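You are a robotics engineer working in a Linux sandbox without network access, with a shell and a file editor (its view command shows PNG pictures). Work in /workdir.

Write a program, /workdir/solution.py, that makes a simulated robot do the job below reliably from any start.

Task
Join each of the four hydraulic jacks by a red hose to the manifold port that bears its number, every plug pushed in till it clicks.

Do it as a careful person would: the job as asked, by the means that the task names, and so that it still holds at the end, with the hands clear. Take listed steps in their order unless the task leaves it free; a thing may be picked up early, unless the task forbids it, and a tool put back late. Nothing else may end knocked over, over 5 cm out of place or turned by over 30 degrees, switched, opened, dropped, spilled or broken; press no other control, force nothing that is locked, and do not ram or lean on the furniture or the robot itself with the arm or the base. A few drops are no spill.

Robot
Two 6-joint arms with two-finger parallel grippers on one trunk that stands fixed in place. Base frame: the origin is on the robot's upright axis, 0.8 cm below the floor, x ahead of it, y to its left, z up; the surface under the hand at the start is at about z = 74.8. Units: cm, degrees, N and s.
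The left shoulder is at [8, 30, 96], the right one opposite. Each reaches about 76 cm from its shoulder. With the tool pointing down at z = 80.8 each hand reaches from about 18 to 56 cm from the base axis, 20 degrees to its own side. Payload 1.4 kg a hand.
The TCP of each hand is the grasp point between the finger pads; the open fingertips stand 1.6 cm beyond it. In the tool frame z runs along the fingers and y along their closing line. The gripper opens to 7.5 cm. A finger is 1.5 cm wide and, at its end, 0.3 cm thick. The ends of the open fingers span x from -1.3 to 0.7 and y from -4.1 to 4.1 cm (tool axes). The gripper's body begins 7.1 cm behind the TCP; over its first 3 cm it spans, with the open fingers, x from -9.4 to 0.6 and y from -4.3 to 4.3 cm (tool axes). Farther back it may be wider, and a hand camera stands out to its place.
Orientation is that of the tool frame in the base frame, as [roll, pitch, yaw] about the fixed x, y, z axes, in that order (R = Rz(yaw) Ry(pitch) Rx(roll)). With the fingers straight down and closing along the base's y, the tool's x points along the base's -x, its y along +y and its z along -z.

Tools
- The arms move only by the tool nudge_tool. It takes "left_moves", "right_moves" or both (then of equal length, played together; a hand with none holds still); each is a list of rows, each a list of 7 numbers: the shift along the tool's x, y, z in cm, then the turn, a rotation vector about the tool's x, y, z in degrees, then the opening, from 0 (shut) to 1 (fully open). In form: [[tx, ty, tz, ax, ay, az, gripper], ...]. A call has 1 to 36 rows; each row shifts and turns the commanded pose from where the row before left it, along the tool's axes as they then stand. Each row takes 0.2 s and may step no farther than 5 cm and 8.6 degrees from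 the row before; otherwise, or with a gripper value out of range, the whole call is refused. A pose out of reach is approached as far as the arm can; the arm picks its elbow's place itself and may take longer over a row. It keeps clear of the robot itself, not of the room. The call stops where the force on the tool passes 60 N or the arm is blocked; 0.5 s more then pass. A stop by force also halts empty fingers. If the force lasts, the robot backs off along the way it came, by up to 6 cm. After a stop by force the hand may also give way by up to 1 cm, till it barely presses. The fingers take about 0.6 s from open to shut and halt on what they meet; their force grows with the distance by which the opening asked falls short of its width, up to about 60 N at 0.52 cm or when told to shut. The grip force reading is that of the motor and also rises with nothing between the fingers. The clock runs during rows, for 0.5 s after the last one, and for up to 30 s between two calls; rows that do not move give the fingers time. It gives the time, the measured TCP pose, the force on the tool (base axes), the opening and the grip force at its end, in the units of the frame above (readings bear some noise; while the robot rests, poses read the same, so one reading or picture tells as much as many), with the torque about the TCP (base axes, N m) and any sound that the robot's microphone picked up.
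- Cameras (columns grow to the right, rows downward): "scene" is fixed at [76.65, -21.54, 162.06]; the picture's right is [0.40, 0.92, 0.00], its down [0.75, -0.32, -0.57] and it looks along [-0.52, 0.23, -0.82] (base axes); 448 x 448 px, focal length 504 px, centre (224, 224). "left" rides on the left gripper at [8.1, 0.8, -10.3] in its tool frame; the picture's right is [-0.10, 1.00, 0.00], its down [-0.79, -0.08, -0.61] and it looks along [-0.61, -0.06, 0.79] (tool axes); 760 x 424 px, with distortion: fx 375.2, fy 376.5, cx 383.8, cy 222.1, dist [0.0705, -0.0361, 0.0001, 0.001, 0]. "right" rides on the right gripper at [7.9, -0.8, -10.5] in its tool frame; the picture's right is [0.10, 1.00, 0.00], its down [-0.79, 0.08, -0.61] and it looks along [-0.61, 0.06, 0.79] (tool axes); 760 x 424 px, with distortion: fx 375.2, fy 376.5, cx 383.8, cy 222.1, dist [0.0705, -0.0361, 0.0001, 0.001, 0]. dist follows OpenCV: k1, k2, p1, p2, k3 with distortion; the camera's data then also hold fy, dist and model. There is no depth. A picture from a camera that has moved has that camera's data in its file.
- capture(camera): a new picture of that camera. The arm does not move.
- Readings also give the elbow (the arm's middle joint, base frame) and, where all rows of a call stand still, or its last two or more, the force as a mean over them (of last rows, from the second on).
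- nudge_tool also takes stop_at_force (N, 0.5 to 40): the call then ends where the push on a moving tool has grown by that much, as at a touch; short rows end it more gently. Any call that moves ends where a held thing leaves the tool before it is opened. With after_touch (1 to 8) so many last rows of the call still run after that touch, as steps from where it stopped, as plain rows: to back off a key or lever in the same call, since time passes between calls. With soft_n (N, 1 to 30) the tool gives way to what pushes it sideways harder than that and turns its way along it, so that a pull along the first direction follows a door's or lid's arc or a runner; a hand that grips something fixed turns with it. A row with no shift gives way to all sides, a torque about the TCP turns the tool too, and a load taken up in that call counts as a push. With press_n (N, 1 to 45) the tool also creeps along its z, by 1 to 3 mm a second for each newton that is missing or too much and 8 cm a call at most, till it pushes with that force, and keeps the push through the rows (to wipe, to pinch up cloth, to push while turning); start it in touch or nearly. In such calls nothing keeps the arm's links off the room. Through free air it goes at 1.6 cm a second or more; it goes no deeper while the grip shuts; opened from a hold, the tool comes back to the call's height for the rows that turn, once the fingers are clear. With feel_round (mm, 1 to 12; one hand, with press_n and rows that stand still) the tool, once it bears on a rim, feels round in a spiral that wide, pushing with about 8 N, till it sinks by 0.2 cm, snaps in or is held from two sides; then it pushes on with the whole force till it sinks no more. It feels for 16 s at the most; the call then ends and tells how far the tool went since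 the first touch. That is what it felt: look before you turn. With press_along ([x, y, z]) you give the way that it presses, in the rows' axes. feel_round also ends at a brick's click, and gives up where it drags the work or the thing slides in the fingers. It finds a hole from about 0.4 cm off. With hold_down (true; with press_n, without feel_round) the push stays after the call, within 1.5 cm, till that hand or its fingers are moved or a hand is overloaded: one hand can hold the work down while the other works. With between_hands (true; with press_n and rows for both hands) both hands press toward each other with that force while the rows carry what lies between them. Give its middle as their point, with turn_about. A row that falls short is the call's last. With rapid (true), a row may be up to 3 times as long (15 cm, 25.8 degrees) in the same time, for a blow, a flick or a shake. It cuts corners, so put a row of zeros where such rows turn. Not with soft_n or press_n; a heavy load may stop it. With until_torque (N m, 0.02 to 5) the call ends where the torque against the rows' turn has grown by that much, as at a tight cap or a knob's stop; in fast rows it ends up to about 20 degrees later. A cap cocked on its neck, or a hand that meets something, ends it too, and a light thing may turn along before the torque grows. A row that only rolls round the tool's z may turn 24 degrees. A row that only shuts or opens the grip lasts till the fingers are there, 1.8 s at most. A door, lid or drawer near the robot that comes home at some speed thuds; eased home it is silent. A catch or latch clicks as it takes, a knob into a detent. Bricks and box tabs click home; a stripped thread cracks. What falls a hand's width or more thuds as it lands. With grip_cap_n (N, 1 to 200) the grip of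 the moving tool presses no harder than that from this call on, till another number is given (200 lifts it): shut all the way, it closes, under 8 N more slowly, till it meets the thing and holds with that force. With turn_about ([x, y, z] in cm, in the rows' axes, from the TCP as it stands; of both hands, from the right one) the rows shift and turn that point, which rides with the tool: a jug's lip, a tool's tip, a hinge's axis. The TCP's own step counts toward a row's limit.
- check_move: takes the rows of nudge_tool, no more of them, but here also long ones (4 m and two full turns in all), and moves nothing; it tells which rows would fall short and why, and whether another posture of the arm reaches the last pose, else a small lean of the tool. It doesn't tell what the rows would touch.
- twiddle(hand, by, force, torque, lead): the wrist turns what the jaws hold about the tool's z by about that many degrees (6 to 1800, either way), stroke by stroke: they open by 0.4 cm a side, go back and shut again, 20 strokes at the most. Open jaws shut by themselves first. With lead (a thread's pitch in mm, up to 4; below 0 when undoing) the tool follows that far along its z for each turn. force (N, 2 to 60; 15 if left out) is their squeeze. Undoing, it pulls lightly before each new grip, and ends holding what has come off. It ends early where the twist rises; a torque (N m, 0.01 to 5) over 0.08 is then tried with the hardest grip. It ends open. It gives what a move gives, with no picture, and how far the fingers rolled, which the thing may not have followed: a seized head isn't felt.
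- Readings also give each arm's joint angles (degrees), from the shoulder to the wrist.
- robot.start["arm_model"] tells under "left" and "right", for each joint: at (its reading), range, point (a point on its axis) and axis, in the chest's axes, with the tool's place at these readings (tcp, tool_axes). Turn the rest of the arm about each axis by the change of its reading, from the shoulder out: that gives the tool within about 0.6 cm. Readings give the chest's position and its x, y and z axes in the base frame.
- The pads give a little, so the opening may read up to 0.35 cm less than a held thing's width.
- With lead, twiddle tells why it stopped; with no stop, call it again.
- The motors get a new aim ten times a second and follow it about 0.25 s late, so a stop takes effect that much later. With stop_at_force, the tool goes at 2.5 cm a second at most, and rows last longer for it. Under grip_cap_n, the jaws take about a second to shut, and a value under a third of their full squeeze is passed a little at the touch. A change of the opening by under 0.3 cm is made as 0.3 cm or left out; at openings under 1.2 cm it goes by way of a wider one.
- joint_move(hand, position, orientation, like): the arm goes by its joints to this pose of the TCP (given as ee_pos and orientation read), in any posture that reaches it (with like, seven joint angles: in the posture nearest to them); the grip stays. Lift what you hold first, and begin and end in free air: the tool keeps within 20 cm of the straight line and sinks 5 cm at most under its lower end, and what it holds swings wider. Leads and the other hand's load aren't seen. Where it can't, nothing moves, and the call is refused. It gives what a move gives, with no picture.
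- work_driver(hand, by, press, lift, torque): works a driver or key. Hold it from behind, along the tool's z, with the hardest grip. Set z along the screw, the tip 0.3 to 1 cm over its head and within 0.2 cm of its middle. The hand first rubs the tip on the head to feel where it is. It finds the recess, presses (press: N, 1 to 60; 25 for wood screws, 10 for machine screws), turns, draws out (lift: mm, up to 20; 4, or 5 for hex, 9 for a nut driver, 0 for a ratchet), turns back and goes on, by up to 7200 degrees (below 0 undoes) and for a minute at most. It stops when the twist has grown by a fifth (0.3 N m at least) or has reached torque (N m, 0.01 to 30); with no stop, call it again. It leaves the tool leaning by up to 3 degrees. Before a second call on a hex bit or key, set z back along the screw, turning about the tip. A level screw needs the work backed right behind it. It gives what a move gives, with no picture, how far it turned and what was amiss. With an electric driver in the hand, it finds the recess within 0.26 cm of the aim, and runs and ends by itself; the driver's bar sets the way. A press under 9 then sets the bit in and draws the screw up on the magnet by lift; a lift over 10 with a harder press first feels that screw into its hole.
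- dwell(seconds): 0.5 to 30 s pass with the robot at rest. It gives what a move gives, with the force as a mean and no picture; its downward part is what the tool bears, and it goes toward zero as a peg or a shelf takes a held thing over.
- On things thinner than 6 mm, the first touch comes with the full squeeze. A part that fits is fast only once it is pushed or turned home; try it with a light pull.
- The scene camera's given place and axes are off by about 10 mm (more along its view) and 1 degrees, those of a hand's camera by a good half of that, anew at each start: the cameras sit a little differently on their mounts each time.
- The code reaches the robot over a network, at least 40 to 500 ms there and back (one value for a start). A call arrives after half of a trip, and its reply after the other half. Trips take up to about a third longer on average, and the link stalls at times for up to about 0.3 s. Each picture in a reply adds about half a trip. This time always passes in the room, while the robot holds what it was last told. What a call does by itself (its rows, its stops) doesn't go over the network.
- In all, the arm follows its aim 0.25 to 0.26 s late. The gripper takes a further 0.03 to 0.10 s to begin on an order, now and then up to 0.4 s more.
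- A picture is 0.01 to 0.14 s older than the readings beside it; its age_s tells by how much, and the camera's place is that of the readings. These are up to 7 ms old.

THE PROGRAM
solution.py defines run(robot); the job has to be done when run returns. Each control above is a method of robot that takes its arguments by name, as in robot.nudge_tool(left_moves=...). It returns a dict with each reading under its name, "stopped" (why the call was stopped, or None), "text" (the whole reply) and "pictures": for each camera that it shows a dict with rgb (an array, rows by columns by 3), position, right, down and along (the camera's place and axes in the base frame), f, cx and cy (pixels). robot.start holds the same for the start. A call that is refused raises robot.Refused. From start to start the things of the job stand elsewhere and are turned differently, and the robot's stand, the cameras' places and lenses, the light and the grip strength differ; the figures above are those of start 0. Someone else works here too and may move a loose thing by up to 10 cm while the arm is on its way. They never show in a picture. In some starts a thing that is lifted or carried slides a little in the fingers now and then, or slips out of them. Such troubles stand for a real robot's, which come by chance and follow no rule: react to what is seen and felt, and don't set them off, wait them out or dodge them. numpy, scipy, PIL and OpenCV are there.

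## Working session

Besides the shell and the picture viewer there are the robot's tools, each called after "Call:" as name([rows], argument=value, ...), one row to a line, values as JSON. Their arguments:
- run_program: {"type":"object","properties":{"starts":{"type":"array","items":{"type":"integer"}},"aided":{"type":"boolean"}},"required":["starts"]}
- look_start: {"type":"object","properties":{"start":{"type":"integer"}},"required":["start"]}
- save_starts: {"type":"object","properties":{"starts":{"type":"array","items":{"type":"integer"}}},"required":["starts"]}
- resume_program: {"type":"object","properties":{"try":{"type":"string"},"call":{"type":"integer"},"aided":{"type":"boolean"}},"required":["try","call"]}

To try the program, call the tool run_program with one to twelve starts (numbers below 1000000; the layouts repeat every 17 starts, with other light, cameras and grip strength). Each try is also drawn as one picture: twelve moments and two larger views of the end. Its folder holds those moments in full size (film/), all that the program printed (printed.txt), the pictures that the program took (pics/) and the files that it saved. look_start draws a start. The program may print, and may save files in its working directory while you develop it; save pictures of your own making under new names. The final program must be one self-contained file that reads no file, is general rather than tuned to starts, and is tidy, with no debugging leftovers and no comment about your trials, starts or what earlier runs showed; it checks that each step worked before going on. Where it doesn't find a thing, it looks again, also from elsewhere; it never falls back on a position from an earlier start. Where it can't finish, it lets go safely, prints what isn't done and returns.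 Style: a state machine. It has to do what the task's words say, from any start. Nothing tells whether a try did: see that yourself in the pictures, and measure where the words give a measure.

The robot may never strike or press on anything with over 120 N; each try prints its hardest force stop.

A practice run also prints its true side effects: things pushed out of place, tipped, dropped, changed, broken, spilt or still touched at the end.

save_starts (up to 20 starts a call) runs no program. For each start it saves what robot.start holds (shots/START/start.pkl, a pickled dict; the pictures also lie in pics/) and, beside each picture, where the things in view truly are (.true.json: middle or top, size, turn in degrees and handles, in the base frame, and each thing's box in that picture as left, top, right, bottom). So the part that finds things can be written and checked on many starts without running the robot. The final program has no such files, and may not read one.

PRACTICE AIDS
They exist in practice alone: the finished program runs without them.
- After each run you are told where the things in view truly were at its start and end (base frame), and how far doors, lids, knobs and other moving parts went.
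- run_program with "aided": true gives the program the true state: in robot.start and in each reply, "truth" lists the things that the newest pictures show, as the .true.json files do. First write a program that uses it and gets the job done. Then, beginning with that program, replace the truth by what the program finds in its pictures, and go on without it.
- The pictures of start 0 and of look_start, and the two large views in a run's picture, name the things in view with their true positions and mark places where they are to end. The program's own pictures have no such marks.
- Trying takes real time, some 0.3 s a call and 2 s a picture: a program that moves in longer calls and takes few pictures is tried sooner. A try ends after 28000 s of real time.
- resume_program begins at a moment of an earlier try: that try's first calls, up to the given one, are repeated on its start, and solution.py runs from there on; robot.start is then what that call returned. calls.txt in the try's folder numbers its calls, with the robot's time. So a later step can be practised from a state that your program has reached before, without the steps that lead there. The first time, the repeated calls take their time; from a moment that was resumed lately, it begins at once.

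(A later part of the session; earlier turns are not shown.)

```bash
cd /workdir && cat parts/h_job.py
```

```text
# ---------------------------------------------------------------- the job

CARRY_Z = 3.3
# Places to survey from: x, y to the arm's own side and z in the base frame, and the hand's tilt.
STATIONS = (([21, 14, 99], -3), ([33, 24, 96], 0), ([33, 2, 95], 2))
PUSHES = (3, 7, 11, 15, 19)  # the steady push grows by these steps (N)
SHOVES = ((28,), (34,), (33, 33), (39, 39), (45, 45))  # then come short shoves, a force for each row
AIMS = 0.13 * np.array([(0, 0), (0, 0), (0, -1), (0, 1), (1, 0), (-1, 0)])  # beside the bore's middle, miss by miss
MOST_SETBACKS = 12


class Stuck(Exception):
    """The job cannot be finished."""


def unrolled(held):
    """A held plug's pose in the tool frame without its roll."""
    up = unit(np.cross(held[:3, 0], EY))
    return pose(np.c_[held[:3, 0], np.cross(up, held[:3, 0]), up], held[:3, 3])


def straightening(plug):
    """The turn that lays a plug's axis along x."""
    return np.degrees(np.cross(plug[:3, 0], EX))


class Job:
    """The state machine: each state is a method that gives the next one."""

    def __init__(self, robot):
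        self.robot = robot
        self.arms = [Arm(robot, side) for side in ("left", "right")]
        self.number, self.partner = {}, {}  # by socket: its number, and the other socket with that number
        self.seated = set()
        self.layout = self.step = self.pull = None  # the table as last seen, the step in hand, the drag planned for it
        self.plug = self.held = None  # the plug's pose on the table, and in the tool frame while it is held
        self.failures, self.drags, self.lays = (collections.Counter() for _ in range(3))  # by socket
        self.shunned = []  # places where the fingers did not get hold of a hose
        self.setbacks = self.misses = 0

    def run(self):
        state = self.locate
        try:
            while state is not None:
                debug_state(self, state)
                state = state()
        except (Stuck, self.robot.Refused) as trouble:
            self.give_up(trouble)

    # ---- helpers

    def use(self, arm):
        for other in self.arms:
            if other is not arm:
                other.park()
        self.arm = arm
        return arm

    def look(self, keep=0.0):
        return self.arm.place(self.arm.capture(), self.seated, keep, self.held)

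    def setback(self, what, state):
        debug("SETBACK", what, loud=True)
        self.setbacks += 1
        if self.setbacks > MOST_SETBACKS:
            raise Stuck(what)
        return state

    def failure(self, what):
        self.failures[self.step.socket] += 1
        return self.setback(what, self.survey)

    def see_lying(self, near):
        """Looks at the chosen plug; near tells that it has just been seen from close by. Tells whether it shows."""
        view = self.look(0.7 * near)
        T, quality = fit_plug(view, self.plug, [0.3, 0.3, 0.2, 8, 4, 3] if near else [0.6, 0.6, 0.3, 10, 6, 7])
        if quality < 0.7:
            T, quality = max([(T, quality)] + find_plugs(view, self.plug[:2, 3], (2.5, 2.5)), key=lambda fit: fit[1])
        debug("   lying q", round(quality, 2), view.marks_seen, T[:3, 3], euler(T))
        shows = quality > 0.66 and plug_gap(T, self.plug) < 2.5 and T[2, 3] > PLUG_Z - 0.6
        if shows:
            self.plug = T
        return shows

    def come_over(self, hand_for, width):
        """Steers the open fingers by sight to above a pose that goes with the plug's. Tells whether it was seen."""
        arm = self.arm
        arm.opening = width / FULL_WIDTH
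        stands = [shifted(hand_for(self.plug), 3.5 * EZ - EX)]
        stands += [shifted(grip_pose(self.plug, *way), 9 * EZ - 2 * EX) for way in ((0, 5), (35, 15), (-35, 15))]
        for stand in stands:
            if arm.room(stand) > 2 and rig_distance(apply(stand, hand_points(width))) > 0.3:
                arm.travel(shifted(stand, (CRUISE_Z - 2 - stand[2, 3]) * EZ))
                arm.move(stand, step=2)
                if self.see_lying(False):
                    break
        else:
            return False
        if stand is not stands[0]:
            arm.move(shifted(hand_for(self.plug), 7 * EZ - EX))
        for _ in range(4):
            arm.move(shifted(hand_for(self.plug), 2.6 * EZ), step=1.5)
            self.see_lying(True)
            miss = (hand_for(self.plug) - arm.tool())[:2, 3]
            debug("   miss", miss)
            if np.linalg.norm(miss) < 0.45 and abs(miss @ self.plug[:2, 1]) < 0.2:
                break
        return True

    def lower(self, goal):
        """Lowers the hand slowly. Tells whether it got near enough."""
        arm = self.arm
        if arm.move(shifted(goal, 0.5 * EZ), step=0.8):
            for near in (0.32, 0.4, 0.4):
                arm.move(goal, step=0.6)
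                debug("   down", (arm.tool() - goal)[:3, 3])
                if np.linalg.norm((arm.tool() - goal)[:3, 3]) < near:
                    break
        return np.linalg.norm((arm.tool() - goal)[:3, 3] / [1, 1, 0.7]) < 1

    def insertion_pose(self, depth, offset=(0, 0)):
        """The hand's pose with the tip of the held plug at a depth in its socket."""
        return pose(None, MOUTHS[self.step.socket] + [depth - NIPPLE_END, *offset]) @ inv(unrolled(self.held))

    def see_held(self, keep=0.7, give=0):
        """Looks at the plug in the hand. Gives its pose in the rig frame, or None unless it is held well.

        Under load the pads may give by some more degrees."""
        arm = self.arm
        if not 1.5 < arm.width < 2.5:
            return None
        view = self.look(keep)
        T, quality = fit_plug(view, arm.tool() @ self.held, [0.3, 0.1, 0.25, 5, 4, 2])
        if quality < 0.7:
            meant = inv(grip_pose(pose(), 0, self.step.grip[1]))
            starts = [held @ twist([0, 0, 0, roll, 0, 0]) for held in (unrolled(self.held), meant) for roll in (0, 30)]
            T, quality = max([(T, quality)] + [fit_plug(view, arm.tool() @ start, [0.6, 0.15, 0.5, 12, 10, 4])
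                                               for start in starts], key=lambda fit: fit[1])
        debug("   held q", round(quality, 2), "n", view.marks_seen, "tip", tip_of(T) - MOUTHS[self.step.socket], "ang", euler(T), "H", -inv(unrolled(inv(arm.tool()) @ T))[:3, 3], "tilt %.1f" % np.degrees(np.arcsin((inv(arm.tool()) @ T)[2, 0])), "w", arm.width)
        if quality < 0.45:
            return None
        change = inv(arm.tool() @ self.held) @ T
        change = np.r_[change[:3, 3], rotvec(change[:3, :3])]
        small = np.linalg.norm(change[:3]) < 0.2 and np.linalg.norm(change[3:]) < 3
        self.held = self.held @ twist(change * (0.5 if small else 1.0))
        back, _, up = inv(unrolled(self.held))[:3, 3] * [-1, 1, 1]
        tilt = np.degrees(np.arcsin(self.held[2, 0]))
        return arm.tool() @ self.held if 0.4 < back < 2.1 and up < 1.35 and 23 - give < tilt < 46 + give else None

    def press(self, forces, axes, lag):
        """Presses the held plug along its socket with these forces in turn. Tells whether the arm kept it up."""
        arm = self.arm
        tip = MOUTHS[self.step.socket] + (tip_of(arm.tool() @ self.held)[0] + 0.3) * EX
        goal = pose(axes, tip - axes @ tip_of(self.held))
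        commands = [arm.loaded(goal, lag, tip, force) for force in forces]
        return arm.play(commands, 14.9, 25.7, rapid=True) if forces[0] > forces[-1] else arm.play(commands)

    def let_go(self, width=GRIP_WIDTH + 0.3):
        """Opens the fingers and draws them off, up and back."""
        arm = self.arm
        arm.grip(width / FULL_WIDTH)
        self.held = None
        arm.move(shifted(arm.tool(), [-0.3, 0, 3]), shifted(arm.tool(), [-2, 0, 7]), step=2)

    def put_down(self, spot):
        """Lays what the hand holds on the table."""
        arm = self.arm
        goal = shifted(grip_pose(spot), [-3 * (arm.width < 1.5), 0, 0.25])
        arm.travel(shifted(goal, (CARRY_Z - goal[2, 3]) * EZ), CARRY_Z, step=2.5)
        arm.move(shifted(goal, 2 * EZ), step=1.5)
        self.lower(goal)
        self.let_go()
        self.layout.note_move([self.plug], [spot])

    def check_seats(self, view, sockets):
        """Strikes off the sockets that a view shows empty or with the plug short of home. Gives those it can't tell."""
        unknown = set()
        for socket in sockets:
            T, quality = socket_plug(view, socket)
            debug("   seated", socket, "q", round(quality, 2), view.marks_seen, tip_of(T) - MOUTHS[socket], euler(T), bore_shows(view, socket))
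            if tip_of(T)[0] < SEATED_DEPTH - 0.4 if quality > 0.65 else bore_shows(view, socket):
                self.seated.discard(socket)
            elif quality <= 0.65:
                unknown.add(socket)
        return unknown

    # ---- states

    def locate(self):
        """Finds the rig from each hand's camera, calibrates the arms on it and reads the numbers."""
        votes = np.zeros((8, 4))
        for arm in self.arms[::-1]:
            self.use(arm)
            arm.opening = 1.0
            for position in ([25, 22, 99], [30, 10, 95], [35, 25, 93]):
                arm.move(arm.from_base(position, 0))
                if arm.calibration.observe_fingers(arm.capture(), arm.seat, arm.width):
                    break
            views = [self.find_rig(arm)]
            for position, tilt, yaw in (([-22, 22, 19], 5, -15), ([-10, 16, 9], 25, -25), ([-10, 14, 7], 30, 15)):
                goal = pose(hand_axes(tilt, arm.sign * yaw), np.multiply(position, [1, arm.sign, 1]))
                if arm.room(goal) > 5:
                    arm.move(goal)
                    view = arm.capture_past_fingers()
                    views.append(arm.place(view, self.seated, first=search_rig(view) if len(views) < 2 else None))
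            for view in views:
                for socket, scores in view.numbers.items():
                    votes[socket] += scores - scores.min()
            debug("calib", [v.marks_seen for v in views], arm.calibration.x[:18])
        if (votes.max(1) == 0).any():
            return self.setback("not all numbers could be read", self.locate)
        jacks, ports = (group[linear_sum_assignment(-votes[group].T)[1]].tolist()
                        for group in (np.flatnonzero(IS_JACK), np.flatnonzero(~IS_JACK)))
        self.number = dict(zip(jacks + ports, [1, 2, 3, 4] * 2))
        self.partner = dict(zip(jacks + ports, ports + jacks))
        debug("partners", jacks, ports)
        return self.survey

    def find_rig(self, arm):
        fresh = arm.calibration
        for position, tilt in (([30, 8, 100], 10), ([28, 18, 101], 12), ([28, 0, 100], 8), ([24, 8, 104], 16)):
            arm.move(arm.from_base(position, tilt))
            view = arm.capture_past_fingers()
            marks = search_rig(view)
            if marks is not None:
                arm.calibration = copy.deepcopy(fresh)
                if arm.place(view, self.seated, first=marks).marks_seen >= 8:
                    return view
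                arm.calibration = fresh
        raise Stuck("the jacks and the manifold were not found")

    def survey(self):
        """Finds the loose plugs and follows their hoses, from as many places as it takes to be sure."""
        if len(self.seated) == 8:
            return self.inspect
        sightings = []
        aside = np.random.default_rng(self.setbacks).uniform(-3, 3, 3) * [1, 1, 0] * (self.setbacks > 0)
        arms = sorted(self.arms, key=lambda arm: arm is not self.arm)
        for (position, tilt), arm in itertools.product(STATIONS, arms):
            self.use(arm).opening = 1.0 if arm.opening > 0.2 else 0.0
            arm.travel(arm.from_base(position + aside, tilt))
            view = arm.place(arm.capture_past_fingers(), self.seated)
            hanging = [socket_plug(view, socket) for socket in self.failures if socket not in self.seated]
            found = distinct(find_plugs(view) + [fit for fit in hanging if fit[1] > 0.72])
            view.hose_cost = hose_map(view, [T for T, _ in found] + [seated_pose(socket) for socket in self.seated])
            sightings.append((view, found))
            layout = Layout(sightings, self.seated, self.partner, self.layout)
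            debug("survey", arm.side, view.marks_seen, "missing", layout.missing, "surplus", layout.surplus, "sure", [int(layout.sure(i)) for i in range(len(layout.ends))], [round(c - layout.ranked[0][0]) for c, _ in layout.ranked[1:3]])
            enough = len(sightings) > 1 or self.layout is not None
            if enough and not layout.missing and all(all(hose.sure) for hose in layout.hoses):
                break
        debug_layout(layout, sightings)
        self.layout = layout
        if layout.surplus > 0 and self.seated:
            return self.inspect
        return self.choose

    def choose(self):
        """Picks the next plug and its socket, and whether the plug has to be pulled clear first."""
        if any(None not in hose.sockets and self.partner[hose.sockets[0]] != hose.sockets[1] for hose in self.layout.hoses):
            return self.setback("a hose seems to join different numbers", self.survey)
        steps = [step for step in Planner(self.layout.hoses, self.partner, self.arms).steps()
                 if step.hose.sure[step.end] is not None]
        steps.sort(key=lambda step: (not step.hose.sure[step.end], step.cost + 6 * self.failures[step.socket]
                                     + 10 * self.lays[step.socket] * (step.spot is not None)))
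        debug("options", [(s.socket, s.arm.side[0] + 'P' * (s.spot is not None), round(s.cost), round(s.trouble), s.grip) for s in steps[:12]])
        for step in steps:
            self.step, self.plug, self.misses = step, step.hose.plugs[step.end], 0
            drags, allowed = self.drags[step.socket], step.trouble < BARRED and step.hose.sure[step.end]
            debug("chose", self.plug[:3, 3], round(heading(self.plug)), "for", step.socket, step.grip, round(step.trouble), step.spot is not None and step.spot[:2, 3])
            if not allowed or (step.trouble >= CROWDED and drags < 2) or self.failures[step.socket] > 2 * drags + 1:
                self.pull = plan_drag(self.layout.hoses, step.hose, step.end, self.arms, min(3 + 2 * drags, 8), self.shunned)
                if self.pull is not None:
                    return self.drag
            if allowed:
                return self.grasp
        return self.setback("no plug can be got at", self.survey)

    def drag(self):
        """Takes a plug that is hemmed in by its ferrule or its hose, and pulls it clear."""
        arm, pinch, motion = self.pull
        seen = self.plug
        self.drags[self.step.socket] += 1
        self.use(arm)

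        def hand_for(plug):
            return shifted(pinch, (plug - seen)[:3, 3] * [1, 1, 0])

        debug("drag", arm.side, pinch[:3, 3], euler(pinch), "to", (motion @ pinch)[:3, 3], euler(motion))
        self.come_over(hand_for, PINCH_WIDTH)
        lag = arm.lag()
        if self.lower(hand_for(self.plug)):
            arm.grip(0.0, PINCH_FORCE)
            debug("   pinched", arm.width)
        if 0.25 < arm.width < (1.5 if np.linalg.norm((pinch - seen)[:2, 3]) < 4 else 0.95):
            arm.move(shifted(motion @ hand_for(self.plug), 0.5 * EZ), step=0.8, lag=lag)
            self.layout.note_move([seen], [motion @ seen])
        else:
            self.shunned.append(pinch[:3, 3])
        self.let_go(PINCH_WIDTH)
        return self.setback("a plug could not be pulled clear", self.survey)

    def grasp(self):
        """Takes the plug by its hexagon, draws it away from the rig and lifts it."""
        step = self.step
        arm, width = self.use(step.arm), grip_width(step.grip[0])
        if not self.come_over(lambda plug: grip_pose(plug, *step.grip), width):
            return self.failure("the plug is no longer where it was")
        goal, lag = grip_pose(self.plug, *step.grip), arm.lag()
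        balls = clutter(self.layout.hoses, step.hose, step.end)
        if Room([shifted(goal, -0.2 * EX)], width - 0.4).trouble(balls)[0] >= BARRED:
            return self.failure("there is no room for the fingers")
        if not self.lower(goal):
            self.let_go(width)
            return self.failure("the fingers did not get down to the plug")
        arm.grip(0.0)
        self.held = inv(grip_pose(pose(), 0, step.grip[1])) @ twist([-0.25, 0, 0, 30 * (arm.width < 1.93), 0, 0])
        out = way_out(self.plug, balls[1])
        arm.move(shifted(goal, out + 0.4 * EZ), shifted(goal, out + 3.5 * EZ), step=1.2, lag=lag)
        if self.see_held(0.5) is None and (step.spot is None or arm.width < 0.9):
            return self.recover
        return self.carry if step.spot is None and can_push(arm, step.socket) else self.lay

    def lay(self):
        """Lays the plug ready for later, or where the other arm can take it."""
        step = self.step
        self.put_down(free_spot(self.layout.hoses, step.hose, step.end, self.arms) if step.spot is None else step.spot)
        self.lays[step.socket] += 1
        return self.survey if self.lays[step.socket] < 2 else self.setback("a plug does not stay where it is laid", self.survey)

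    def carry(self):
        """Brings the plug before its socket. A hose's first end swings past it, to leave the other end lying clear."""
        arm, step = self.arm, self.step
        side, mate = 1 if step.end else -1, step.hose.plugs[1 - step.end]
        swing = self.insertion_pose(-3.5, (side * 4.5, 2.5))
        if len(step.hose.loose_ends()) == 2 and side * (mate[1, 3] - SOCKET_Y[step.socket]) < 9 and arm.room(swing) > 3:
            arm.travel(swing, CARRY_Z, step=2.5)
        if arm.width > 1.5:
            arm.travel(self.insertion_pose(-2.5, (0, 2.5)), CARRY_Z, step=2.5)
        return self.recover if self.see_held(0.0) is None else self.align

    def align(self):
        """Steers the tip by sight onto the socket's axis, till it stands just before the bore."""
        offset = AIMS[self.misses]
        for depth in (-1.7, -0.9) + (-0.4,) * 6:
            self.arm.move(self.insertion_pose(depth, offset), step=1)
            plug = self.see_held()
            if plug is None:
                return self.recover
            tip = tip_of(plug) - MOUTHS[self.step.socket]
            if tip[0] > -0.7 and np.linalg.norm(tip[1:] - offset) < 0.11 and np.linalg.norm(straightening(plug)) < 2:
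                break
        return self.push

    def push(self):
        """Slides the tip into the bore, then pushes the plug straight in, harder and harder, till it clicks."""
        arm = self.arm
        lag, clicks, unloaded = arm.lag(), arm.clicks, copy.deepcopy(arm.calibration)
        for depth in (0.35, 0.5, 0.5):
            arm.move(self.insertion_pose(depth, AIMS[self.misses]), step=0.4)
            plug = self.see_held()
            if plug is None or tip_of(plug)[0] > 0.25:
                break
        kept, shoves = 0, list(SHOVES)
        for _ in range(len(SHOVES) * (len(PUSHES) + 1)):
            if plug is None or (kept > 5 and tip_of(plug)[0] < 0.03 * kept - 0.15):
                break
            if not kept:
                axes, trim = self.insertion_pose(0)[:3, :3], np.zeros(3)
            trim = np.clip(trim + 0.6 * straightening(plug) * (kept > 0), -7, 7)
            force = next((force for force in PUSHES if force > kept), kept)
            shove = shoves.pop(0) if force == kept else ()
            kept = force * self.press([*shove, force, force], rot(trim) @ axes, lag)
            debug("  push", force, shove, "kept", kept, "click", arm.clicks - clicks, "trim", trim)
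            debug_stat(arm.clicks > clicks, self.step.socket, force, shove, self.misses)
            plug = None if arm.clicks > clicks or not shoves else self.see_held(0.5, 6)
        tip = tip_of(arm.tool() @ self.held)
        arm.play([arm.loaded(arm.tool(), lag, tip, force) for force in [*range(kept - 4, 0, -4), 0, 0]])
        arm.calibration = unloaded
        if arm.clicks > clicks:
            return self.release
        self.misses += 1
        for _ in range(2):
            self.see_held(0.3)
            arm.move(self.insertion_pose(-1.7), step=0.6)
        if self.misses == len(AIMS) or not shoves or self.see_held(0.3) is None:
            return self.recover
        debug("MISS", self.step.socket, loud=True)
        return self.align

    def release(self):
        """Lets go of the plug that has clicked, and sees that it stays."""
        socket = self.step.socket
        self.let_go()
        self.seated.add(socket)
        self.layout.note_move(self.step.hose.plugs, self.step.after.plugs)
        self.check_seats(self.look(), [socket])
        return self.survey if socket in self.seated else self.failure("the plug did not stay in")

    def recover(self):
        """After a poor grip or a slip: lays down what is still held, or opens the empty hand."""
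        arm = self.arm
        if arm.width < 0.25:
            self.let_go()
            return self.failure("the plug slipped out of the fingers")
        arm.move(shifted(arm.tool(), min(0, -7 - arm.tool()[0, 3]) * EX), step=1)
        self.put_down(free_spot(self.layout.hoses, self.step.hose, self.step.end, [arm]))
        return self.failure("the plug was not held well")

    def inspect(self):
        """Looks closely at every plug that has been pushed in."""
        before = set(self.seated)
        for pair in ({0, 1}, {2, 3}, {4, 5}, {6, 7}):
            unknown = pair & self.seated
            for aside in (0, 3, -3):
                if unknown:
                    goal = pose(hand_axes(20), [-4, SOCKET_Y[list(pair)].mean() + aside, CRUISE_Z])
                    arm = self.use(max(self.arms, key=lambda arm: min(arm.room(goal), 20) + (arm is self.arm)))
                    arm.opening = 1.0
                    arm.travel(goal)
                    unknown = self.check_seats(self.look(), unknown)
        if before != self.seated:
            self.failures.update(before - self.seated)
            return self.setback("a plug has come out", self.survey)
        return self.finish if len(self.seated) == 8 else self.choose

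    def finish(self):
        """Takes both hands away from the work."""
        for arm in self.arms:
            arm.park()
        print("All four jacks are joined to their ports.")

    def give_up(self, trouble):
        """Tells what is left to do, lays down what is held and takes both hands away."""
        left = [f"{'jack' if IS_JACK[socket] else 'port'} {number}"
                for socket, number in self.number.items() if socket not in self.seated]
        print(f"Not done: {trouble}. Still without a plug: {', '.join(left) if self.number else 'all jacks and ports'}.")
        if self.held is not None:
            self.arm.move(shifted(self.arm.tool(), min(0, -7 - self.arm.tool()[0, 3]) * EX), step=1)
            self.put_down(free_spot(self.layout.hoses, self.step.hose, self.step.end, [self.arm]))
        for arm in self.arms:
            arm.park()


def run(robot):
    Job(robot).run()
```

```bash
cd /workdir && cat parts/c_model.py parts/d_plug.py parts/e_survey.py dev/dbg.py
```

```text
# ---------------------------------------------------------------- arm model and its calibration

FULL_WIDTH = 7.5
# A finger's outline as its camera sees it: tool x, distance outward from the pad, tool z.
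FINGER = np.array([[0.62, 2.06, -4.33], [0.61, 0.75, -1.16], [0.61, 0.26, 1.61], [0.52, 0, 1.6], [-0.5, 0, 1.56],
                   [-3.9, 0.05, -2.1]])


def on_finger(points, side, width):
    return (np.asarray(points, float) + EY * width / 2) * [1, side, 1]


def finger_edges(width):
    """Points on both fingers' outlines and the outlines' directions there, in the tool frame."""
    points, tangents = [], []
    for side in (-1, 1):
        corners = on_finger(FINGER, side, width)
        for a, b, count in zip(corners, corners[1:], (8, 8, 2, 3, 12)):
            points.append(a + np.outer((np.arange(count) + 0.5) / count, b - a))
            tangents.append(np.tile(side * unit(b - a), (count, 1)))
    return np.vstack(points), np.vstack(tangents)


def edge_normals(view, points, tangents, T=None):
    pixels = view.project(points, T)
    along = unit(view.project(points + 0.02 * tangents, T) - pixels)
    return pixels, np.stack([-along[..., 1], along[..., 0]], -1)


def mask_fingers(view, seat, width, margin):
    """Marks the part of a hand's picture that its own gripper hides."""
    root = [0.5, 0, -7.5]
    faces = ([[0.5, 2.6, -7.5], [0.5, 2.6, -5.3], *FINGER[:4], root], [*FINGER[3:], [-9, 0, -5.5], [-9, 0, -7.5], root],
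             [[0.5, 2.6, -5.9], [0.5, -3.7, -5.9], [0.5, -3.7, -7.5], [0.5, 2.6, -7.5]])
    hidden = np.zeros_like(view.clear)
    for side, face in itertools.product((-1, 1), faces):
        corners = on_finger(face, side, width)
        rim = np.vstack([np.linspace(a, b, 6) for a, b in zip(corners, np.roll(corners, -1, 0))])
        cv2.fillPoly(hidden, [np.rint(view.project(rim, seat)).astype(np.int32)], 1)
    view.clear = 1 - cv2.dilate(hidden, cv2.getStructuringElement(cv2.MORPH_ELLIPSE, (2 * margin + 1,) * 2))


class Kinematics:
    """The arm as its readings describe it, in the base frame."""

    def __init__(self, start, side):
        model = start["arm_model"][side]
        self.used = [i for i, axis in enumerate(model["axis"]) if np.linalg.norm(axis) > 0.5]
        chest = pose(np.array(start["chest axes"]).T, start["chest position"])
        self.home = np.array(model["at"])[self.used]
        self.limits = np.array(model["range"])[self.used]
        self.points = apply(chest, np.array(model["point"])[self.used])
        self.axes = unit(np.array(model["axis"])[self.used] @ chest[:3, :3].T)
        self.tool = chest @ pose(Rotation.from_matrix(np.array(model["tool_axes"]).T).as_matrix(), model["tcp"])

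    def forward(self, q):
        """The tool's pose, and the joints' points and axes."""
        T = np.eye(4)
        points, axes = [], []
        for point, axis, angle in zip(self.points, self.axes, q - self.home):
            points.append(apply(T, point))
            axes.append(T[:3, :3] @ axis)
            R = rot(axis * angle)
            T = T @ pose(R, point - R @ point)
        return T @ self.tool, np.array(points), np.array(axes)

    def toward(self, target, q):
        """The joints' step from some angles toward a pose, and how far off that pose is."""
        T, points, axes = self.forward(q)
        error = np.r_[target[:3, 3] - T[:3, 3], 20 * np.radians(rotvec(target[:3, :3] @ T[:3, :3].T))]
        J = np.vstack([np.cross(axes, T[:3, 3] - points).T, 20 * axes.T])
        return np.degrees(np.linalg.solve(J.T @ J + 0.3 * np.eye(len(q)), J.T @ error)), np.linalg.norm(error)

    def inverse(self, target, q):
        """Joint angles for a pose, and by how many degrees they stay inside their ranges."""
        q = np.array(q, float)
        for _ in range(40):
            step, gap = self.toward(target, q)
            if gap < 0.01:
                return q, min((q - self.limits[:, 0]).min(), (self.limits[:, 1] - q).min())
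            q += step * min(1, 20 / np.abs(step).max())
        return q, -180.0


class Calibration:
    """What lies between the readings and the truth, kept by a Kalman filter on marks in the pictures.

    State: the base's pose in the rig frame, the joints' offsets, the camera's seat, the joints' present play."""

    BASE, OFFSET, SEAT, PLAY = slice(0, 6), slice(6, 12), slice(12, 18), slice(18, 24)
    PLAY_SPREAD = np.array([0.2, 0.25, 0.25, 0.4, 0.4, 0.4])

    def __init__(self, kinematics):
        self.kinematics = kinematics
        self.x = np.r_[-50, 0, -79.5, np.zeros(21)]
        spread = np.r_[10, 10, 2, 0.3, 0.3, 20, 1, 1.5, 1.5, 2.5, 2.5, 2.5, 0.5, 0.5, 1, [0.5] * 3, self.PLAY_SPREAD]
        self.cov = np.diag(spread ** 2)

    def to_rig(self, q, x=None):
        """Takes a pose that rides on the hand from the readings' frame to the rig frame."""
        x = self.x if x is None else x
        true = self.kinematics.forward(q + x[self.OFFSET] + x[self.PLAY])[0]
        return twist(x[self.BASE]) @ true @ inv(self.kinematics.forward(q)[0])

    def camera(self, view, x=None):
        x = self.x if x is None else x
        return self.to_rig(view.q, x) @ view.given @ twist(x[self.SEAT])

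    def forget_play(self, keep=0.0):
        self.x[self.PLAY] *= keep
        self.cov[self.PLAY] *= keep
        self.cov[:, self.PLAY] *= keep
        self.cov[self.PLAY, self.PLAY] += np.diag((1 - keep ** 2) * self.PLAY_SPREAD ** 2)

    def fit(self, residuals, start):
        """The state that explains these residuals (in units of their noise), and its covariance."""
        x, prior = start, np.linalg.inv(self.cov)
        for scale in (max(2.5, 2 * np.median(np.abs(residuals(x)))), 2.5):
            x, info = robust_fit(residuals, x, self.x, prior, scale)
        return x, np.linalg.inv(info)

    def observe_rig(self, view, plugged=(), first=None):
        """Sets view.T from the rig's marks and learns from them. Gives the marks' count and the labels' readings."""
        def misses(x):
            return view.project(points, self.camera(view, x)) - pixels

        x = self.x
        if first is not None:
            points, pixels = first
            x = self.fit(lambda x: misses(x).ravel() / 2, x)[0]
        for reach, noise in ((1.8, 1.2), (0.5, 0.5)):
            view.T = self.camera(view, x)
            points, pixels, readings = rig_marks(view, reach, plugged)
            if len(points) < 2 and not readings:
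                view.T = self.camera(view)
                return 0, {}
            x, cov = self.fit(lambda x: misses(x).ravel() / noise, x)
        self.x, self.cov = x, cov
        view.T = self.camera(view)
        debug_set(view, marks=(points, pixels, np.linalg.norm(misses(x), axis=1)))
        return int((np.linalg.norm(misses(x), axis=1) < 2).sum()), readings

    def observe_fingers(self, view, seat, width):
        """Learns the camera's seat from the outline of the open fingers. Tells whether they were made out."""
        grey = cv2.GaussianBlur(view.rgb.astype(np.float32).mean(2), (0, 0), 0.7)
        level = np.log(grey + 20)
        points, tangents = finger_edges(width)
        normals = edge_normals(view, points, tangents, seat)[1]
        shift = np.zeros(3)
        for span in (2.0, 0.5, 0.12):
            shifts = shift + np.array(list(itertools.product(np.linspace(-span, span, 15), repeat=3)))
            pixels, across = view.project(points - shifts[:, None], seat), normals * max(2, 5 * span)
            contrast = np.clip(sample(level, pixels + across) - sample(level, pixels - across), -0.5, 0.5).mean(1)
            shift = shifts[contrast.argmax()]
        if contrast.max() < 0.25:
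            return False
        x = self.x.copy()
        x[self.SEAT] = np.r_[seat[:3, :3].T @ shift, 0, 0, 0]
        for reach in (4, 2):
            pixels, normals = edge_normals(view, points, tangents, seat @ twist(x[self.SEAT]))
            steps = np.arange(-reach, reach + 0.1, 0.25)
            line = pixels[:, None] + normals[:, None] * steps[:, None]
            rise = sample(grey, line + 0.75 * normals[:, None]) - sample(grey, line - 0.75 * normals[:, None])
            found, good = pixels + normals * steps[rise.argmax(1), None], rise.max(1) > 8
            x, cov = self.fit(lambda x: np.sum((view.project(points, seat @ twist(x[self.SEAT])) - found) * normals,
                                               1)[good] / 0.5, x)
        self.x, self.cov = x, cov
        return True


# ---------------------------------------------------------------- plugs
# Plug frame: origin in the middle of the brass hexagon, x toward the nipple, z square to a flat.

HEX_CORNER, HEX_FLAT, HEX_END = 1.118, 0.968, 1.195
FERRULE_RADIUS, FERRULE_END = 0.64, -2.75
NIPPLE_RADIUS, NIPPLE_END = 0.4, 2.75
HOSE_RADIUS = 0.35


def around(angle):
    """Directions square to a plug's axis."""
    angle = np.radians(angle)
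    return np.stack([0 * angle, np.cos(angle), np.sin(angle)], -1)


def inside_plug(points):
    x, radius = points[..., 0], np.hypot(points[..., 1], points[..., 2]) + 0.02
    flat = np.abs(points @ around(np.array([30, 90, 150])).T).max(-1) + 0.02
    return (((np.abs(x) < HEX_END - 0.02) & (flat < HEX_FLAT))
            | ((x < 0) & (x > FERRULE_END + 0.02) & (radius < FERRULE_RADIUS))
            | ((x < NIPPLE_END - 0.2) & (x > FERRULE_END - 2) & (radius < HOSE_RADIUS)))


def plug_edges(eye):
    """Points on the edges of a plug that show from eye, and the edges' directions, in the plug frame."""
    lines = []
    corners = HEX_CORNER * around(np.arange(6) * 60.0)
    for corner, before in zip(corners, np.roll(corners, 1, 0)):
        lines.append((corner - HEX_END * EX, corner + HEX_END * EX, 5))
        lines += [(corner + end * EX, before + end * EX, 3) for end in (-HEX_END, HEX_END)]
    facing = np.degrees(np.arctan2(eye[2], eye[1]))
    for radius, first, last, count in ((FERRULE_RADIUS, -HEX_END, FERRULE_END + 0.2, 4),
                                       (NIPPLE_RADIUS, HEX_END, NIPPLE_END - 0.2, 3),
                                       (HOSE_RADIUS, FERRULE_END, FERRULE_END - 0.7, 2)):
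        spread = np.degrees(np.arccos(min(1, radius / np.hypot(eye[1], eye[2]))))
        for side in radius * around(facing + np.array([-spread, spread])):
            lines.append((side + first * EX, side + last * EX, count))
    for radius, x, arc in ((FERRULE_RADIUS, -HEX_END, 60), (HOSE_RADIUS + 0.03, FERRULE_END + 0.02, 30)):
        for angle in facing + np.arange(-arc, arc + 1, 30):
            ends = radius * around(angle + np.array([-1, 1])) + x * EX
            lines.append((*ends, 1))
    points = np.vstack([a + np.outer((np.arange(n) + 0.5) / n, b - a) for a, b, n in lines])
    tangents = np.vstack([np.tile(unit(b - a), (n, 1)) for a, b, n in lines])
    sight = points[:, None] + unit(eye - points)[:, None] * np.arange(0.1, 5, 0.1)[:, None]
    shown = ~inside_plug(sight).any(1)
    return points[shown], tangents[shown]


def mask_plug(view, T):
    """Marks the part of a picture that a plug hides."""
    rings = [x * EX + radius * around(np.arange(0, 360, 30)) for x, radius in
             ((-HEX_END, HEX_CORNER + 0.05), (HEX_END, HEX_CORNER + 0.05), (NIPPLE_END, NIPPLE_RADIUS))]
    outline = cv2.convexHull(np.rint(view.project(apply(T, np.vstack(rings)))).astype(np.int32))
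    cv2.fillConvexPoly(view.clear, outline, 0)


def tones(view):
    """A picture as brightness, red against green and green against blue, all as logarithms."""
    level = np.log(cv2.GaussianBlur(view.rgb.astype(np.float32), (0, 0), 0.6) + 14)
    return np.dstack([level.mean(2), 1.5 * (level[..., 0] - level[..., 1]), 1.5 * (level[..., 1] - level[..., 2])])


def plug_spots(eye):
    """Points on the side of a plug toward eye: a row each on its hose, its ferrule and its hexagon."""
    facing = np.degrees(np.arctan2(eye[2], eye[1]))
    return np.array([[x * EX + radius * around(facing + turn) for x in np.linspace(first, last, 4) for turn in (-40, 40)]
                     for radius, first, last in ((HOSE_RADIUS, FERRULE_END - 0.15, FERRULE_END - 0.8),
                                                 (FERRULE_RADIUS, -HEX_END - 0.15, FERRULE_END + 0.3),
                                                 (HEX_FLAT, 0.15 - HEX_END, HEX_END - 0.15))])


def plug_colours(tone):
    """From the tones at a plug's spots: how much redder its hose and yellower its hexagon is than its ferrule."""
    hose, ferrule, hexagon = np.moveaxis(tone.mean(-2), -2, 0)
    return (hose - ferrule)[..., 1] / 0.8, (hexagon - ferrule)[..., 2] / 0.45


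def moved(points, twists):
    """Points under each of many small motions."""
    turns = Rotation.from_rotvec(twists[:, 3:], degrees=True).as_matrix()
    return np.einsum("nij,pj->npi", turns, points) + twists[:, None, :3]


def search_plug(view, T, spread, count=1200):
    """Moves a plug's pose, within about spread (shifts and turns in its own frame), onto its picture."""
    random = np.random.default_rng(0)
    scale = view.K[0, 0] / np.linalg.norm(T[:3, 3] - view.T[:3, 3])
    mean, cov = np.zeros(6), np.diag(np.square(spread))
    for blur in np.maximum(0.8, scale * np.array([0.12, 0.09, 0.06, 0.04, 0.03])):
        image = cv2.GaussianBlur(view.tone, (0, 0), blur)
        at = T @ twist(mean)
        eye = apply(inv(at), view.T[:3, 3])
        points, tangents = plug_edges(eye)
        pixels, normals = edge_normals(view, apply(at, points), tangents @ at[:3, :3].T)
        shown = view.sees(pixels, 2)
        if shown.sum() < 12:
            break
        twists = random.multivariate_normal(mean, cov, count)
        pixels, across = view.project(apply(T, moved(points[shown], twists))), normals[shown] * blur
        step = np.linalg.norm(sample(image, pixels + across) - sample(image, pixels - across), axis=-1)
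        spots = view.project(apply(T, moved(plug_spots(eye).reshape(-1, 3), twists)))
        red, brass = plug_colours(sample(view.tone, spots).reshape(count, 3, -1, 3))
        score = np.minimum(step / 0.25, 1).mean(1) + 0.15 * red + 0.1 * brass - 0.004 * np.square(twists / spread).sum(1)
        best = twists[np.argsort(-score)[:count // 30]]
        mean, cov = best.mean(0), np.cov(best.T) + 0.08 * cov
    return T @ twist(mean)


def find_edges(view, T, reach):
    """The picture's edges next to those of a plug: its points, the pixels found, their normals, and if found."""
    points, tangents = plug_edges(apply(inv(T), view.T[:3, 3]))
    pixels, normals = edge_normals(view, apply(T, points), tangents @ T[:3, :3].T)
    shown = view.sees(pixels, 3)
    points, pixels, normals = points[shown], pixels[shown], normals[shown]
    if not shown.any():
        return points, pixels, normals, shown[shown]
    offsets = np.arange(-reach - 0.75, reach + 0.8, 0.25)
    along = normals[:, None, None, ::-1] * [1, -1] * np.linspace(-2, 2, 5)[:, None]
    profile = sample(view.tone, (pixels[:, None] + normals[:, None] * offsets[:, None])[:, :, None] + along).mean(2)
    step, offsets = np.linalg.norm(profile[:, 6:] - profile[:, :-6], axis=-1), offsets[3:-3]
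    best = (step * np.exp(-0.3 * (offsets / reach) ** 2)).argmax(1)
    found = (best > 0) & (best < len(offsets) - 1) & (step.max(1) > 0.04)
    return points, pixels + normals * offsets[best, None], normals, found


def fit_plug(view, guess, spread):
    """A plug's pose from its edges, starting at a guess; also how well edges and colours agree, from 0 to 1."""
    spread = np.asarray(spread, float)
    T = search_plug(view, guess, spread)
    offset = inv(guess) @ T
    x = np.r_[offset[:3, 3], rotvec(offset[:3, :3])]
    for reach in (3, 2, 2):
        points, pixels, normals, found = find_edges(view, T, reach)
        if found.sum() < 12:
            return T, 0.0

        def misses(x):
            return np.sum((view.project(apply(guess @ twist(x), points)) - pixels) * normals, 1) / 0.6

        x = robust_fit(lambda x: misses(x)[found], x, np.zeros(6), np.diag(spread ** -2), 1.0)[0]
        T = guess @ twist(x)
    spots = view.project(apply(T, plug_spots(apply(inv(T), view.T[:3, 3]))))
    colours = np.clip(plug_colours(sample(view.tone, spots)), 0, 1)
    if not view.sees(spots[0]).all():
        colours[0] = max(colours[0], 0.8)
    return T, float(np.mean(found & (np.abs(misses(x)) < 1.7)) * colours.min())


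# ---------------------------------------------------------------- loose plugs on the table

PLUG_Z = TABLE_Z + HEX_FLAT
SEATED_DEPTH = 1.46
LYING_SPREAD = [0.5, 0.5, 0.2, 10, 5, 7]


def heading(T):
    return np.degrees(np.arctan2(T[1, 0], T[0, 0]))


def tip_of(plug):
    return apply(plug, NIPPLE_END * EX)


def plug_gap(first, second):
    """How unlike two plugs' poses are, in cm on the table."""
    return np.hypot(np.linalg.norm((first - second)[:2, 3]), wrap(heading(first) - heading(second)) / 15)


def seated_pose(socket):
    return pose(None, MOUTHS[socket] + (SEATED_DEPTH - NIPPLE_END) * EX)


def plug_candidates(view, centre, half_size):
    """Level poses in a patch of the table where brass, steel and red follow each other as on a plug, best first."""
    scale = 4
    xs, ys = (np.arange(c - h, c + h, 1 / scale) for c, h in zip(centre, half_size))
    grid = np.stack(np.meshgrid(xs, ys, [PLUG_Z + 0.5], indexing="ij"), -1)[:, :, 0]
    pixels = view.project(grid)
    tone = sample(view.tone, pixels)
    seen = cv2.erode(view.sees(pixels, 1).astype(np.uint8), np.ones((5, 5)))
    offsets = (np.indices((33, 33)).transpose(1, 2, 0) - 16) / scale
    headings, scores = np.arange(0, 360, 10), []
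    for angle in headings:
        along, across = np.moveaxis(offsets @ rot(EZ * angle)[:2, :2], -1, 0)
        hose, ferrule, hexagon = (np.exp(-((along - x) / length) ** 4 - (across / width) ** 4) for x, length, width
                                  in ((-3.35, 0.45, 0.25), (-1.95, 0.5, 0.4), (0, 0.9, 0.6)))
        red = cv2.filter2D(tone[..., 1], -1, hose / hose.sum() - ferrule / ferrule.sum()) / 0.8
        brass = cv2.filter2D(tone[..., 2], -1, hexagon / hexagon.sum() - ferrule / ferrule.sum()) / 0.45
        scores.append(np.minimum(red, brass) + 0.2 * (red + brass))
    scores = np.array(scores) * seen
    score, angle = scores.max(0), headings[scores.argmax(0)]
    peaks = np.argwhere((score == ndimage.maximum_filter(score, 7)) & (score > 0.75))
    return [pose(rot(EZ * angle[i, j]), [xs[i], ys[j], PLUG_Z]) for i, j in sorted(peaks, key=lambda p: -score[tuple(p)])]


def find_plugs(view, centre=(-20, 0), half_size=(20, 55)):
    """The plugs that lie in a patch of the table, each as its pose and the quality of its fit."""
    found = []
    for guess in plug_candidates(view, centre, half_size)[:20]:
        T, quality = fit_plug(view, guess, LYING_SPREAD)
        if quality > 0.62 and T[2, 3] < PLUG_Z + 2:
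            found.append((T, quality))
    return distinct(found)


def distinct(found):
    """Of plugs found at the same place, the best."""
    kept = []
    for T, quality in sorted(found, key=lambda plug: -plug[1]):
        if all(np.linalg.norm((T - other)[:3, 3]) > 1.5 for other, _ in kept):
            kept.append((T, quality))
    return kept


def socket_plug(view, socket):
    """The pose of the plug in a socket, and the quality of its fit."""
    return max((fit_plug(view, seated_pose(socket) @ twist([-0.2, 0, 0, roll, 0, 0]), [0.5, 0.1, 0.15, 12, 5, 3])
                for roll in (0, 30)), key=lambda fit: fit[1])


def bore_shows(view, socket):
    grey = cv2.GaussianBlur(view.rgb.astype(np.float32).mean(2), (0, 0), 0.6)
    return match_patch(view, grey, MOUTHS[socket], [mouth_template(14)], 0.3, 14)[1].max() > 0.8


# ---- debug
import pickle, time, builtins, traceback
np.set_printoptions(precision=2,suppress=True,linewidth=220,legacy='1.25')
LOG=[]; STATS=[]; _f=None; LAST={}; LAYOUTS=[]; CHECK={}
def euler(T): return Rotation.from_matrix(T[:3,:3]).as_euler('xyz',degrees=True)
def debug(*a,loud=False):
    if _f: builtins.print('%5.0f c%d v%d'%(LAST.get('clock',0),LAST.get('calls',0),len(LOG)-1),*a,file=_f,flush=True)
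    if loud: builtins.print('%.0f'%LAST.get('clock',0),*a)
def debug_set(o,**k): o.__dict__.update(k)
def debug_reply(arm,r):
    LAST['clock']=r.get('clock',LAST.get('clock')); LAST['truth']=r.get('truth'); LAST['calls']=LAST.get('calls',-2)+1; LAST['F']=r.get(arm.side+'_ft_force')
    extra=[l for l in r['text'].split('\n') if not l.startswith(('left_','right_','chest','clock','stops so far')) and 'joints allow' not in l and 'mean force' not in l and l.strip()]
    if extra and LAST['clock']>0 and (LAST['F'] or 'heard' in r['text']): debug('   !!',arm.side,[e[:90] for e in extra],'F',LAST['F'])
def debug_view(arm,v):
    LOG.append(dict(side=arm.side,jpg=cv2.imencode('.jpg',v.rgb,[cv2.IMWRITE_JPEG_QUALITY,94,cv2.IMWRITE_JPEG_SAMPLING_FACTOR,cv2.IMWRITE_JPEG_SAMPLING_FACTOR_444])[1],K=v.K,dist=v.dist,given=v.given,T=v.T,q=v.q,n=v.marks_seen,marks=getattr(v,'marks',None),x=arm.calibration.x.copy(),truth=LAST['truth'],tool=arm.tool(),clear=cv2.imencode('.png',v.clear)[1],width=arm.width,command=arm.command,reading=arm.reading,clock=LAST['clock'],held=getattr(LAST.get('job'),'held',None),plug=getattr(LAST.get('job'),'plug',None)))
    v.index=len(LOG)-1
def debug_layout(layout,sightings):
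    LAYOUTS.append(dict(hoses=[dict(h.__dict__) for h in layout.hoses],views=[v.index for v,_ in sightings],cost=layout.cost,seated=set(LAST['job'].seated),call=LAST['calls'],x=[a.calibration.x.copy() for a in LAST['job'].arms]))
def debug_stat(click,socket,force,shove,misses):
    if click: STATS.append('%d:%s'%(socket,'+'.join(map(str,shove or [force])))+'m'*misses)
def debug_state(job,state):
    LAST['job']=job
    debug('==',state.__name__,job.arm.side,job.step and job.step.socket)
    if state.__name__=='survey':
        CHECK[LAST['calls']]=dict(clock=LAST['clock'],arm=job.arms.index(job.arm),job={k:copy.deepcopy(getattr(job,k)) for k in 'number partner seated failures drags lays setbacks shunned'.split()},
            layout=job.layout and dict(ends=list(job.layout.ends),ranked=job.layout.ranked),
            arms=[dict(x=a.calibration.x.copy(),cov=a.calibration.cov.copy(),rest={k:copy.deepcopy(getattr(a,k)) for k in 'clicks q reading width command opening seat slack adrift'.split()}) for a in job.arms])
def _resume(robot):
    name=open('/workdir/dev/resume.txt').read().split()[0]
    D=pickle.load(open(f'/workdir/runs/{name}/state.pkl','rb'))
    call,c=min(D['check'].items(),key=lambda kv:abs(kv[1]['clock']-robot.start['clock']))
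    class R: pass
    r=R(); r.start=D['start']; r.nudge_tool=robot.nudge_tool; r.capture=robot.capture; r.Refused=robot.Refused; LAST['start']=D['start']
    job=Job(r); job.__dict__.update(c['job']); job.arm=job.arms[c['arm']]; LAST['calls']=call; LAST['clock']=c['clock']
    if c['layout']: job.layout=Layout.__new__(Layout); job.layout.__dict__.update(c['layout'])
    for a,d in zip(job.arms,c['arms']): a.calibration.x,a.calibration.cov=d['x'],d['cov']; a.__dict__.update(d['rest'])
    job.locate=job.survey; job.run()
_run=run
def run(robot):
    global _f
    _f=open('log.txt','w'); t=time.time(); LAST['start']=robot.start
    try: _resume(robot) if robot.start['clock']>1 else _run(robot)
    except Exception: debug(traceback.format_exc(),loud=True)
    finally:
        debug(' '.join(STATS),'views',len(LOG),'real %.0f cpu %.0f'%(time.time()-t,time.process_time()),loud=True)
        pickle.dump(LOG,open('log.pkl','wb')); pickle.dump(dict(layouts=LAYOUTS,check=CHECK,start=LAST['start']),open('state.pkl','wb'))
```

```bash
cd /workdir && ls; ls dev; cat dev/build.sh dev/story.sh dev/cut.sh dev/ed.py dev/t_plan.py dev/t_mate.py dev/firsts.txt dev/lay.py; ls runs 2>/dev/null | tail -30; df -h . | tail -1
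```

```text
dev
old
parts
pics
runs
shots
solution.py
start0
v
__pycache__
arm0.py
ba.pkl
base.py
build.sh
cam.py
cut.sh
dbg.py
digits.py
ed.py
exp1.py
exp2.py
exp_push.py
final.py
fing0.py
fing1.py
fing2.py
firsts.txt
kin.py
lay.py
layouts.pkl
lg.py
obs.pkl
pm.py
recon.py
recon2.py
recon3.py
sheet.py
sol.py
story.sh
t_all.py
t_all2.py
t_ba.py
t_ba2.py
t_clear.py
t_col.py
t_dims.py
t_dims2.py
t_ext.py
t_find.py
t_find2.py
t_held.py
t_lab.py
t_lag.py
t_lag2.py
t_mate.py
t_plan.py
t_reach.py
t_reach2.py
t_red.py
t_rig.py
t_scale.py
t_show.py
t_stiff.py
t_things.py
t_trace.py
t_trace2.py
tools.py
#!/bin/bash
cd /workdir
cat parts/*.py dev/dbg.py > dev/sol.py
cat parts/*.py | grep -v '^ *debug[_a-z]*(' > dev/final.py
if [ "$1" = final ]; then cp dev/final.py solution.py; else cp dev/sol.py solution.py; fi
python -m py_compile dev/sol.py
#!/bin/bash
grep "SETBACK\| drag \|chose\|pinched\|MISS\|!!" /workdir/runs/$1/log.txt | grep -v "== \|heard" | awk -v a=${2:-0} -v b=${3:-9999} '$1>=a && $1<=b' | sed -E 's/ c[0-9]+ / /; s/ +/ /g; s/\[ /[/g; s/ \]/]/g; s/ False//; s/SETBACK/SB/' | grep -v "could not be pulled" | cut -c1-120
#!/bin/bash
# run from to
awk -v a=$2 -v b=$3 '$1>=a && $1<=b' /workdir/runs/$1/log.txt | sed -E 's/ c[0-9]+ / /; s/ +/ /g; s/\[ /[/g; s/ \]/]/g' | cut -c1-${4:-135}
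def sub(path,old,new,n=1):
    import glob
    if '/' not in path: path=glob.glob(f'/workdir/parts/{path}*')[0]
    s=open(path).read(); assert s.count(old)==n,(path,old,s.count(old)); open(path,'w').write(s.replace(old,new))
def between(path,first,last,new):
    import glob
    path=glob.glob(f'/workdir/parts/{path}*')[0]
    s=open(path).read(); i=s.index(first); j=s.index(last,i) if last else len(s); open(path,'w').write(s[:i]+new+s[j:])
import sys,time; sys.path.insert(0,'/workdir/dev')
from lg import *
for a in sys.argv[1:]:
    r,k=a.split(':'); S=state(r); y=S['layouts'][int(k)]; arms=getarms(S['start'],y['x']); partner=list(S['check'].values())[0]['job']['partner']
    t=time.time(); P=Planner(gethoses(y),partner,arms); o=sorted(P.steps(),key=lambda s:s.cost)
    print(a,'%.1fs'%(time.time()-t),[('%s%d%s'%('' if s.spot is None else 'P(%d,%.0f)'%tuple(s.spot[:2,3]),s.socket,s.arm.side[0]),round(s.hose.plugs[s.end][1,3]),round(s.cost),round(s.trouble)) for s in o[:4]])
    s=o[0]
    if s.trouble>=CROWDED:
        t=time.time(); d=plan_drag(P.hoses,s.hose,s.end,arms,3,[]); p=s.hose.plugs[s.end]
        print('    drag %.1fs'%(time.time()-t),p[:2,3],d and (d[0].side,d[1][:2,3],'->',(d[2]@p)[:2,3],round(heading(d[2]@p))))
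    print('    out',way_out(s.hose.plugs[s.end],clutter(P.hoses,s.hose,s.end)[1]),'free',free_spot(P.hoses,s.hose,s.end,[s.arm])[:2,3])
import sys; sys.path.insert(0,'/workdir/dev')
from lg import *
rows=[]
for r in sys.argv[1:]:
    Y=state(r)['layouts']
    for a,b in zip(Y,Y[1:]):
        new=b['seated']-a['seated']
        if len(new)!=1: continue
        s=new.pop()
        hb=[h for h in b['hoses'] if s in h['sockets'] and None in h['sockets']]
        if not hb: continue
        hb=hb[0]; m=hb['plugs'][hb['sockets'].index(None)]
        loose_b=[T for h in b['hoses'] if h is not hb for T,k in zip(h['plugs'],h['sockets']) if k is None]
        ha=[h for h in a['hoses'] if h['sockets']==[None,None]]
        if not ha: continue
        h=max(ha,key=lambda h:sum(min([plug_gap(T,U) for U in loose_b]+[5]) for T in h['plugs']))
        side=-1 if s in (0,1,4,5) else 1
        end=1 if side==1 else 0
        p0,m0=h['plugs'][end],h['plugs'][1-end]
        rows.append((side*(m0[1,3]-SOCKET_Y[s]),'%s s%d mate0 gap %5.1f x %5.1f hd %4.0f (own gap %4.1f) -> gap %5.1f x %5.1f hd %4.0f'%(r[-8:],s,side*(m0[1,3]-SOCKET_Y[s]),m0[0,3],side*heading(m0),side*(m0-p0)[1,3],side*(m[1,3]-SOCKET_Y[s]),m[0,3],side*heading(m))))
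for _,t in sorted(rows): print(t)
017_start0 020_start1 019_start2 019_start3 019_start4 019_start5 020_start6 020_start7 020_start8 017_start9 020_start10 020_start11 019_start12 020_start13 020_start14 020_start15 020_start16
import sys; sys.path.insert(0,'/workdir/dev')
from lg import *
from PIL import Image
def draw(layouts,titles,out='/workdir/v/show.png',cols=4,S=5):
    W,H=int(80*S),int(40*S); ims=[]
    for y,t in zip(layouts,titles):
        im=np.full((H,W,3),255,np.uint8)
        P=lambda p:np.int32(np.stack([(40-np.asarray(p)[...,1])*S,(7-np.asarray(p)[...,0])*S],-1))
        for x in range(-30,6,5): cv2.line(im,tuple(P([x,40])),tuple(P([x,-40])),(230,230,230))
        for k in range(8): cv2.rectangle(im,tuple(P([0,SOCKET_Y[k]+1.3])),tuple(P([3,SOCKET_Y[k]-1.3])),(130,130,130),-1)
        for h,c in zip(y['hoses'],[(200,0,0),(0,0,200),(200,0,200),(0,150,150)]): cv2.polylines(im,[P(h['line'])],False,c,2,cv2.LINE_AA)
        for h in y['hoses']:
            for T,s,sure in zip(h['plugs'],h['sockets'],h['sure']):
                cv2.line(im,tuple(P(apply(T,-2.75*EX))),tuple(P(apply(T,2.75*EX))),(0,0,0),2)
                cv2.line(im,tuple(P(apply(T,-0.4*EX))),tuple(P(apply(T,0.4*EX))),(0,160,0) if s is not None else (220,170,0) if sure else (190,190,190),int(1.8*S))
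                if s is None and T[2,3]>PLUG_Z+0.35: cv2.putText(im,'%.1f'%(T[2,3]-PLUG_Z),tuple(P(T[:3,3])+[8,0]),0,0.35,(0,0,255))
        cv2.putText(im,str(t),(3,13),0,0.42,(0,0,0)); cv2.rectangle(im,(0,0),(W-1,H-1),(0,0,0))
        ims.append(im)
    while len(ims)%cols: ims.append(ims[0]*0+255)
    Image.fromarray(np.vstack([np.hstack(ims[i:i+cols]) for i in range(0,len(ims),cols)])).save(out)
if __name__=='__main__':
    Ls=[];ts=[]
    for r in sys.argv[1:]:
        r,_,sl=r.partition(':'); Y=list(enumerate(state(r)['layouts']))
        if sl: Y=[Y[int(k)] for k in sl.split(",") if int(k)<len(Y)]
        Ls+=[y for _,y in Y]; ts+=['%s #%d v%s'%(r,k,y['views']) for k,y in Y]
    draw(Ls,ts)
017_start12
017_start5
017_start9
018_start5
019_start1
019_start12
019_start2
019_start3
019_start4
019_start5
020_start1
020_start10
020_start11
020_start13
020_start14
020_start15
020_start16
020_start6
020_start7
020_start8
021_start0
021_start10
021_start13
021_start14
021_start16
021_start2
021_start6
021_start7
021_start8
021_start9
/dev/vda        252G  5.6G   76G   7% /
```

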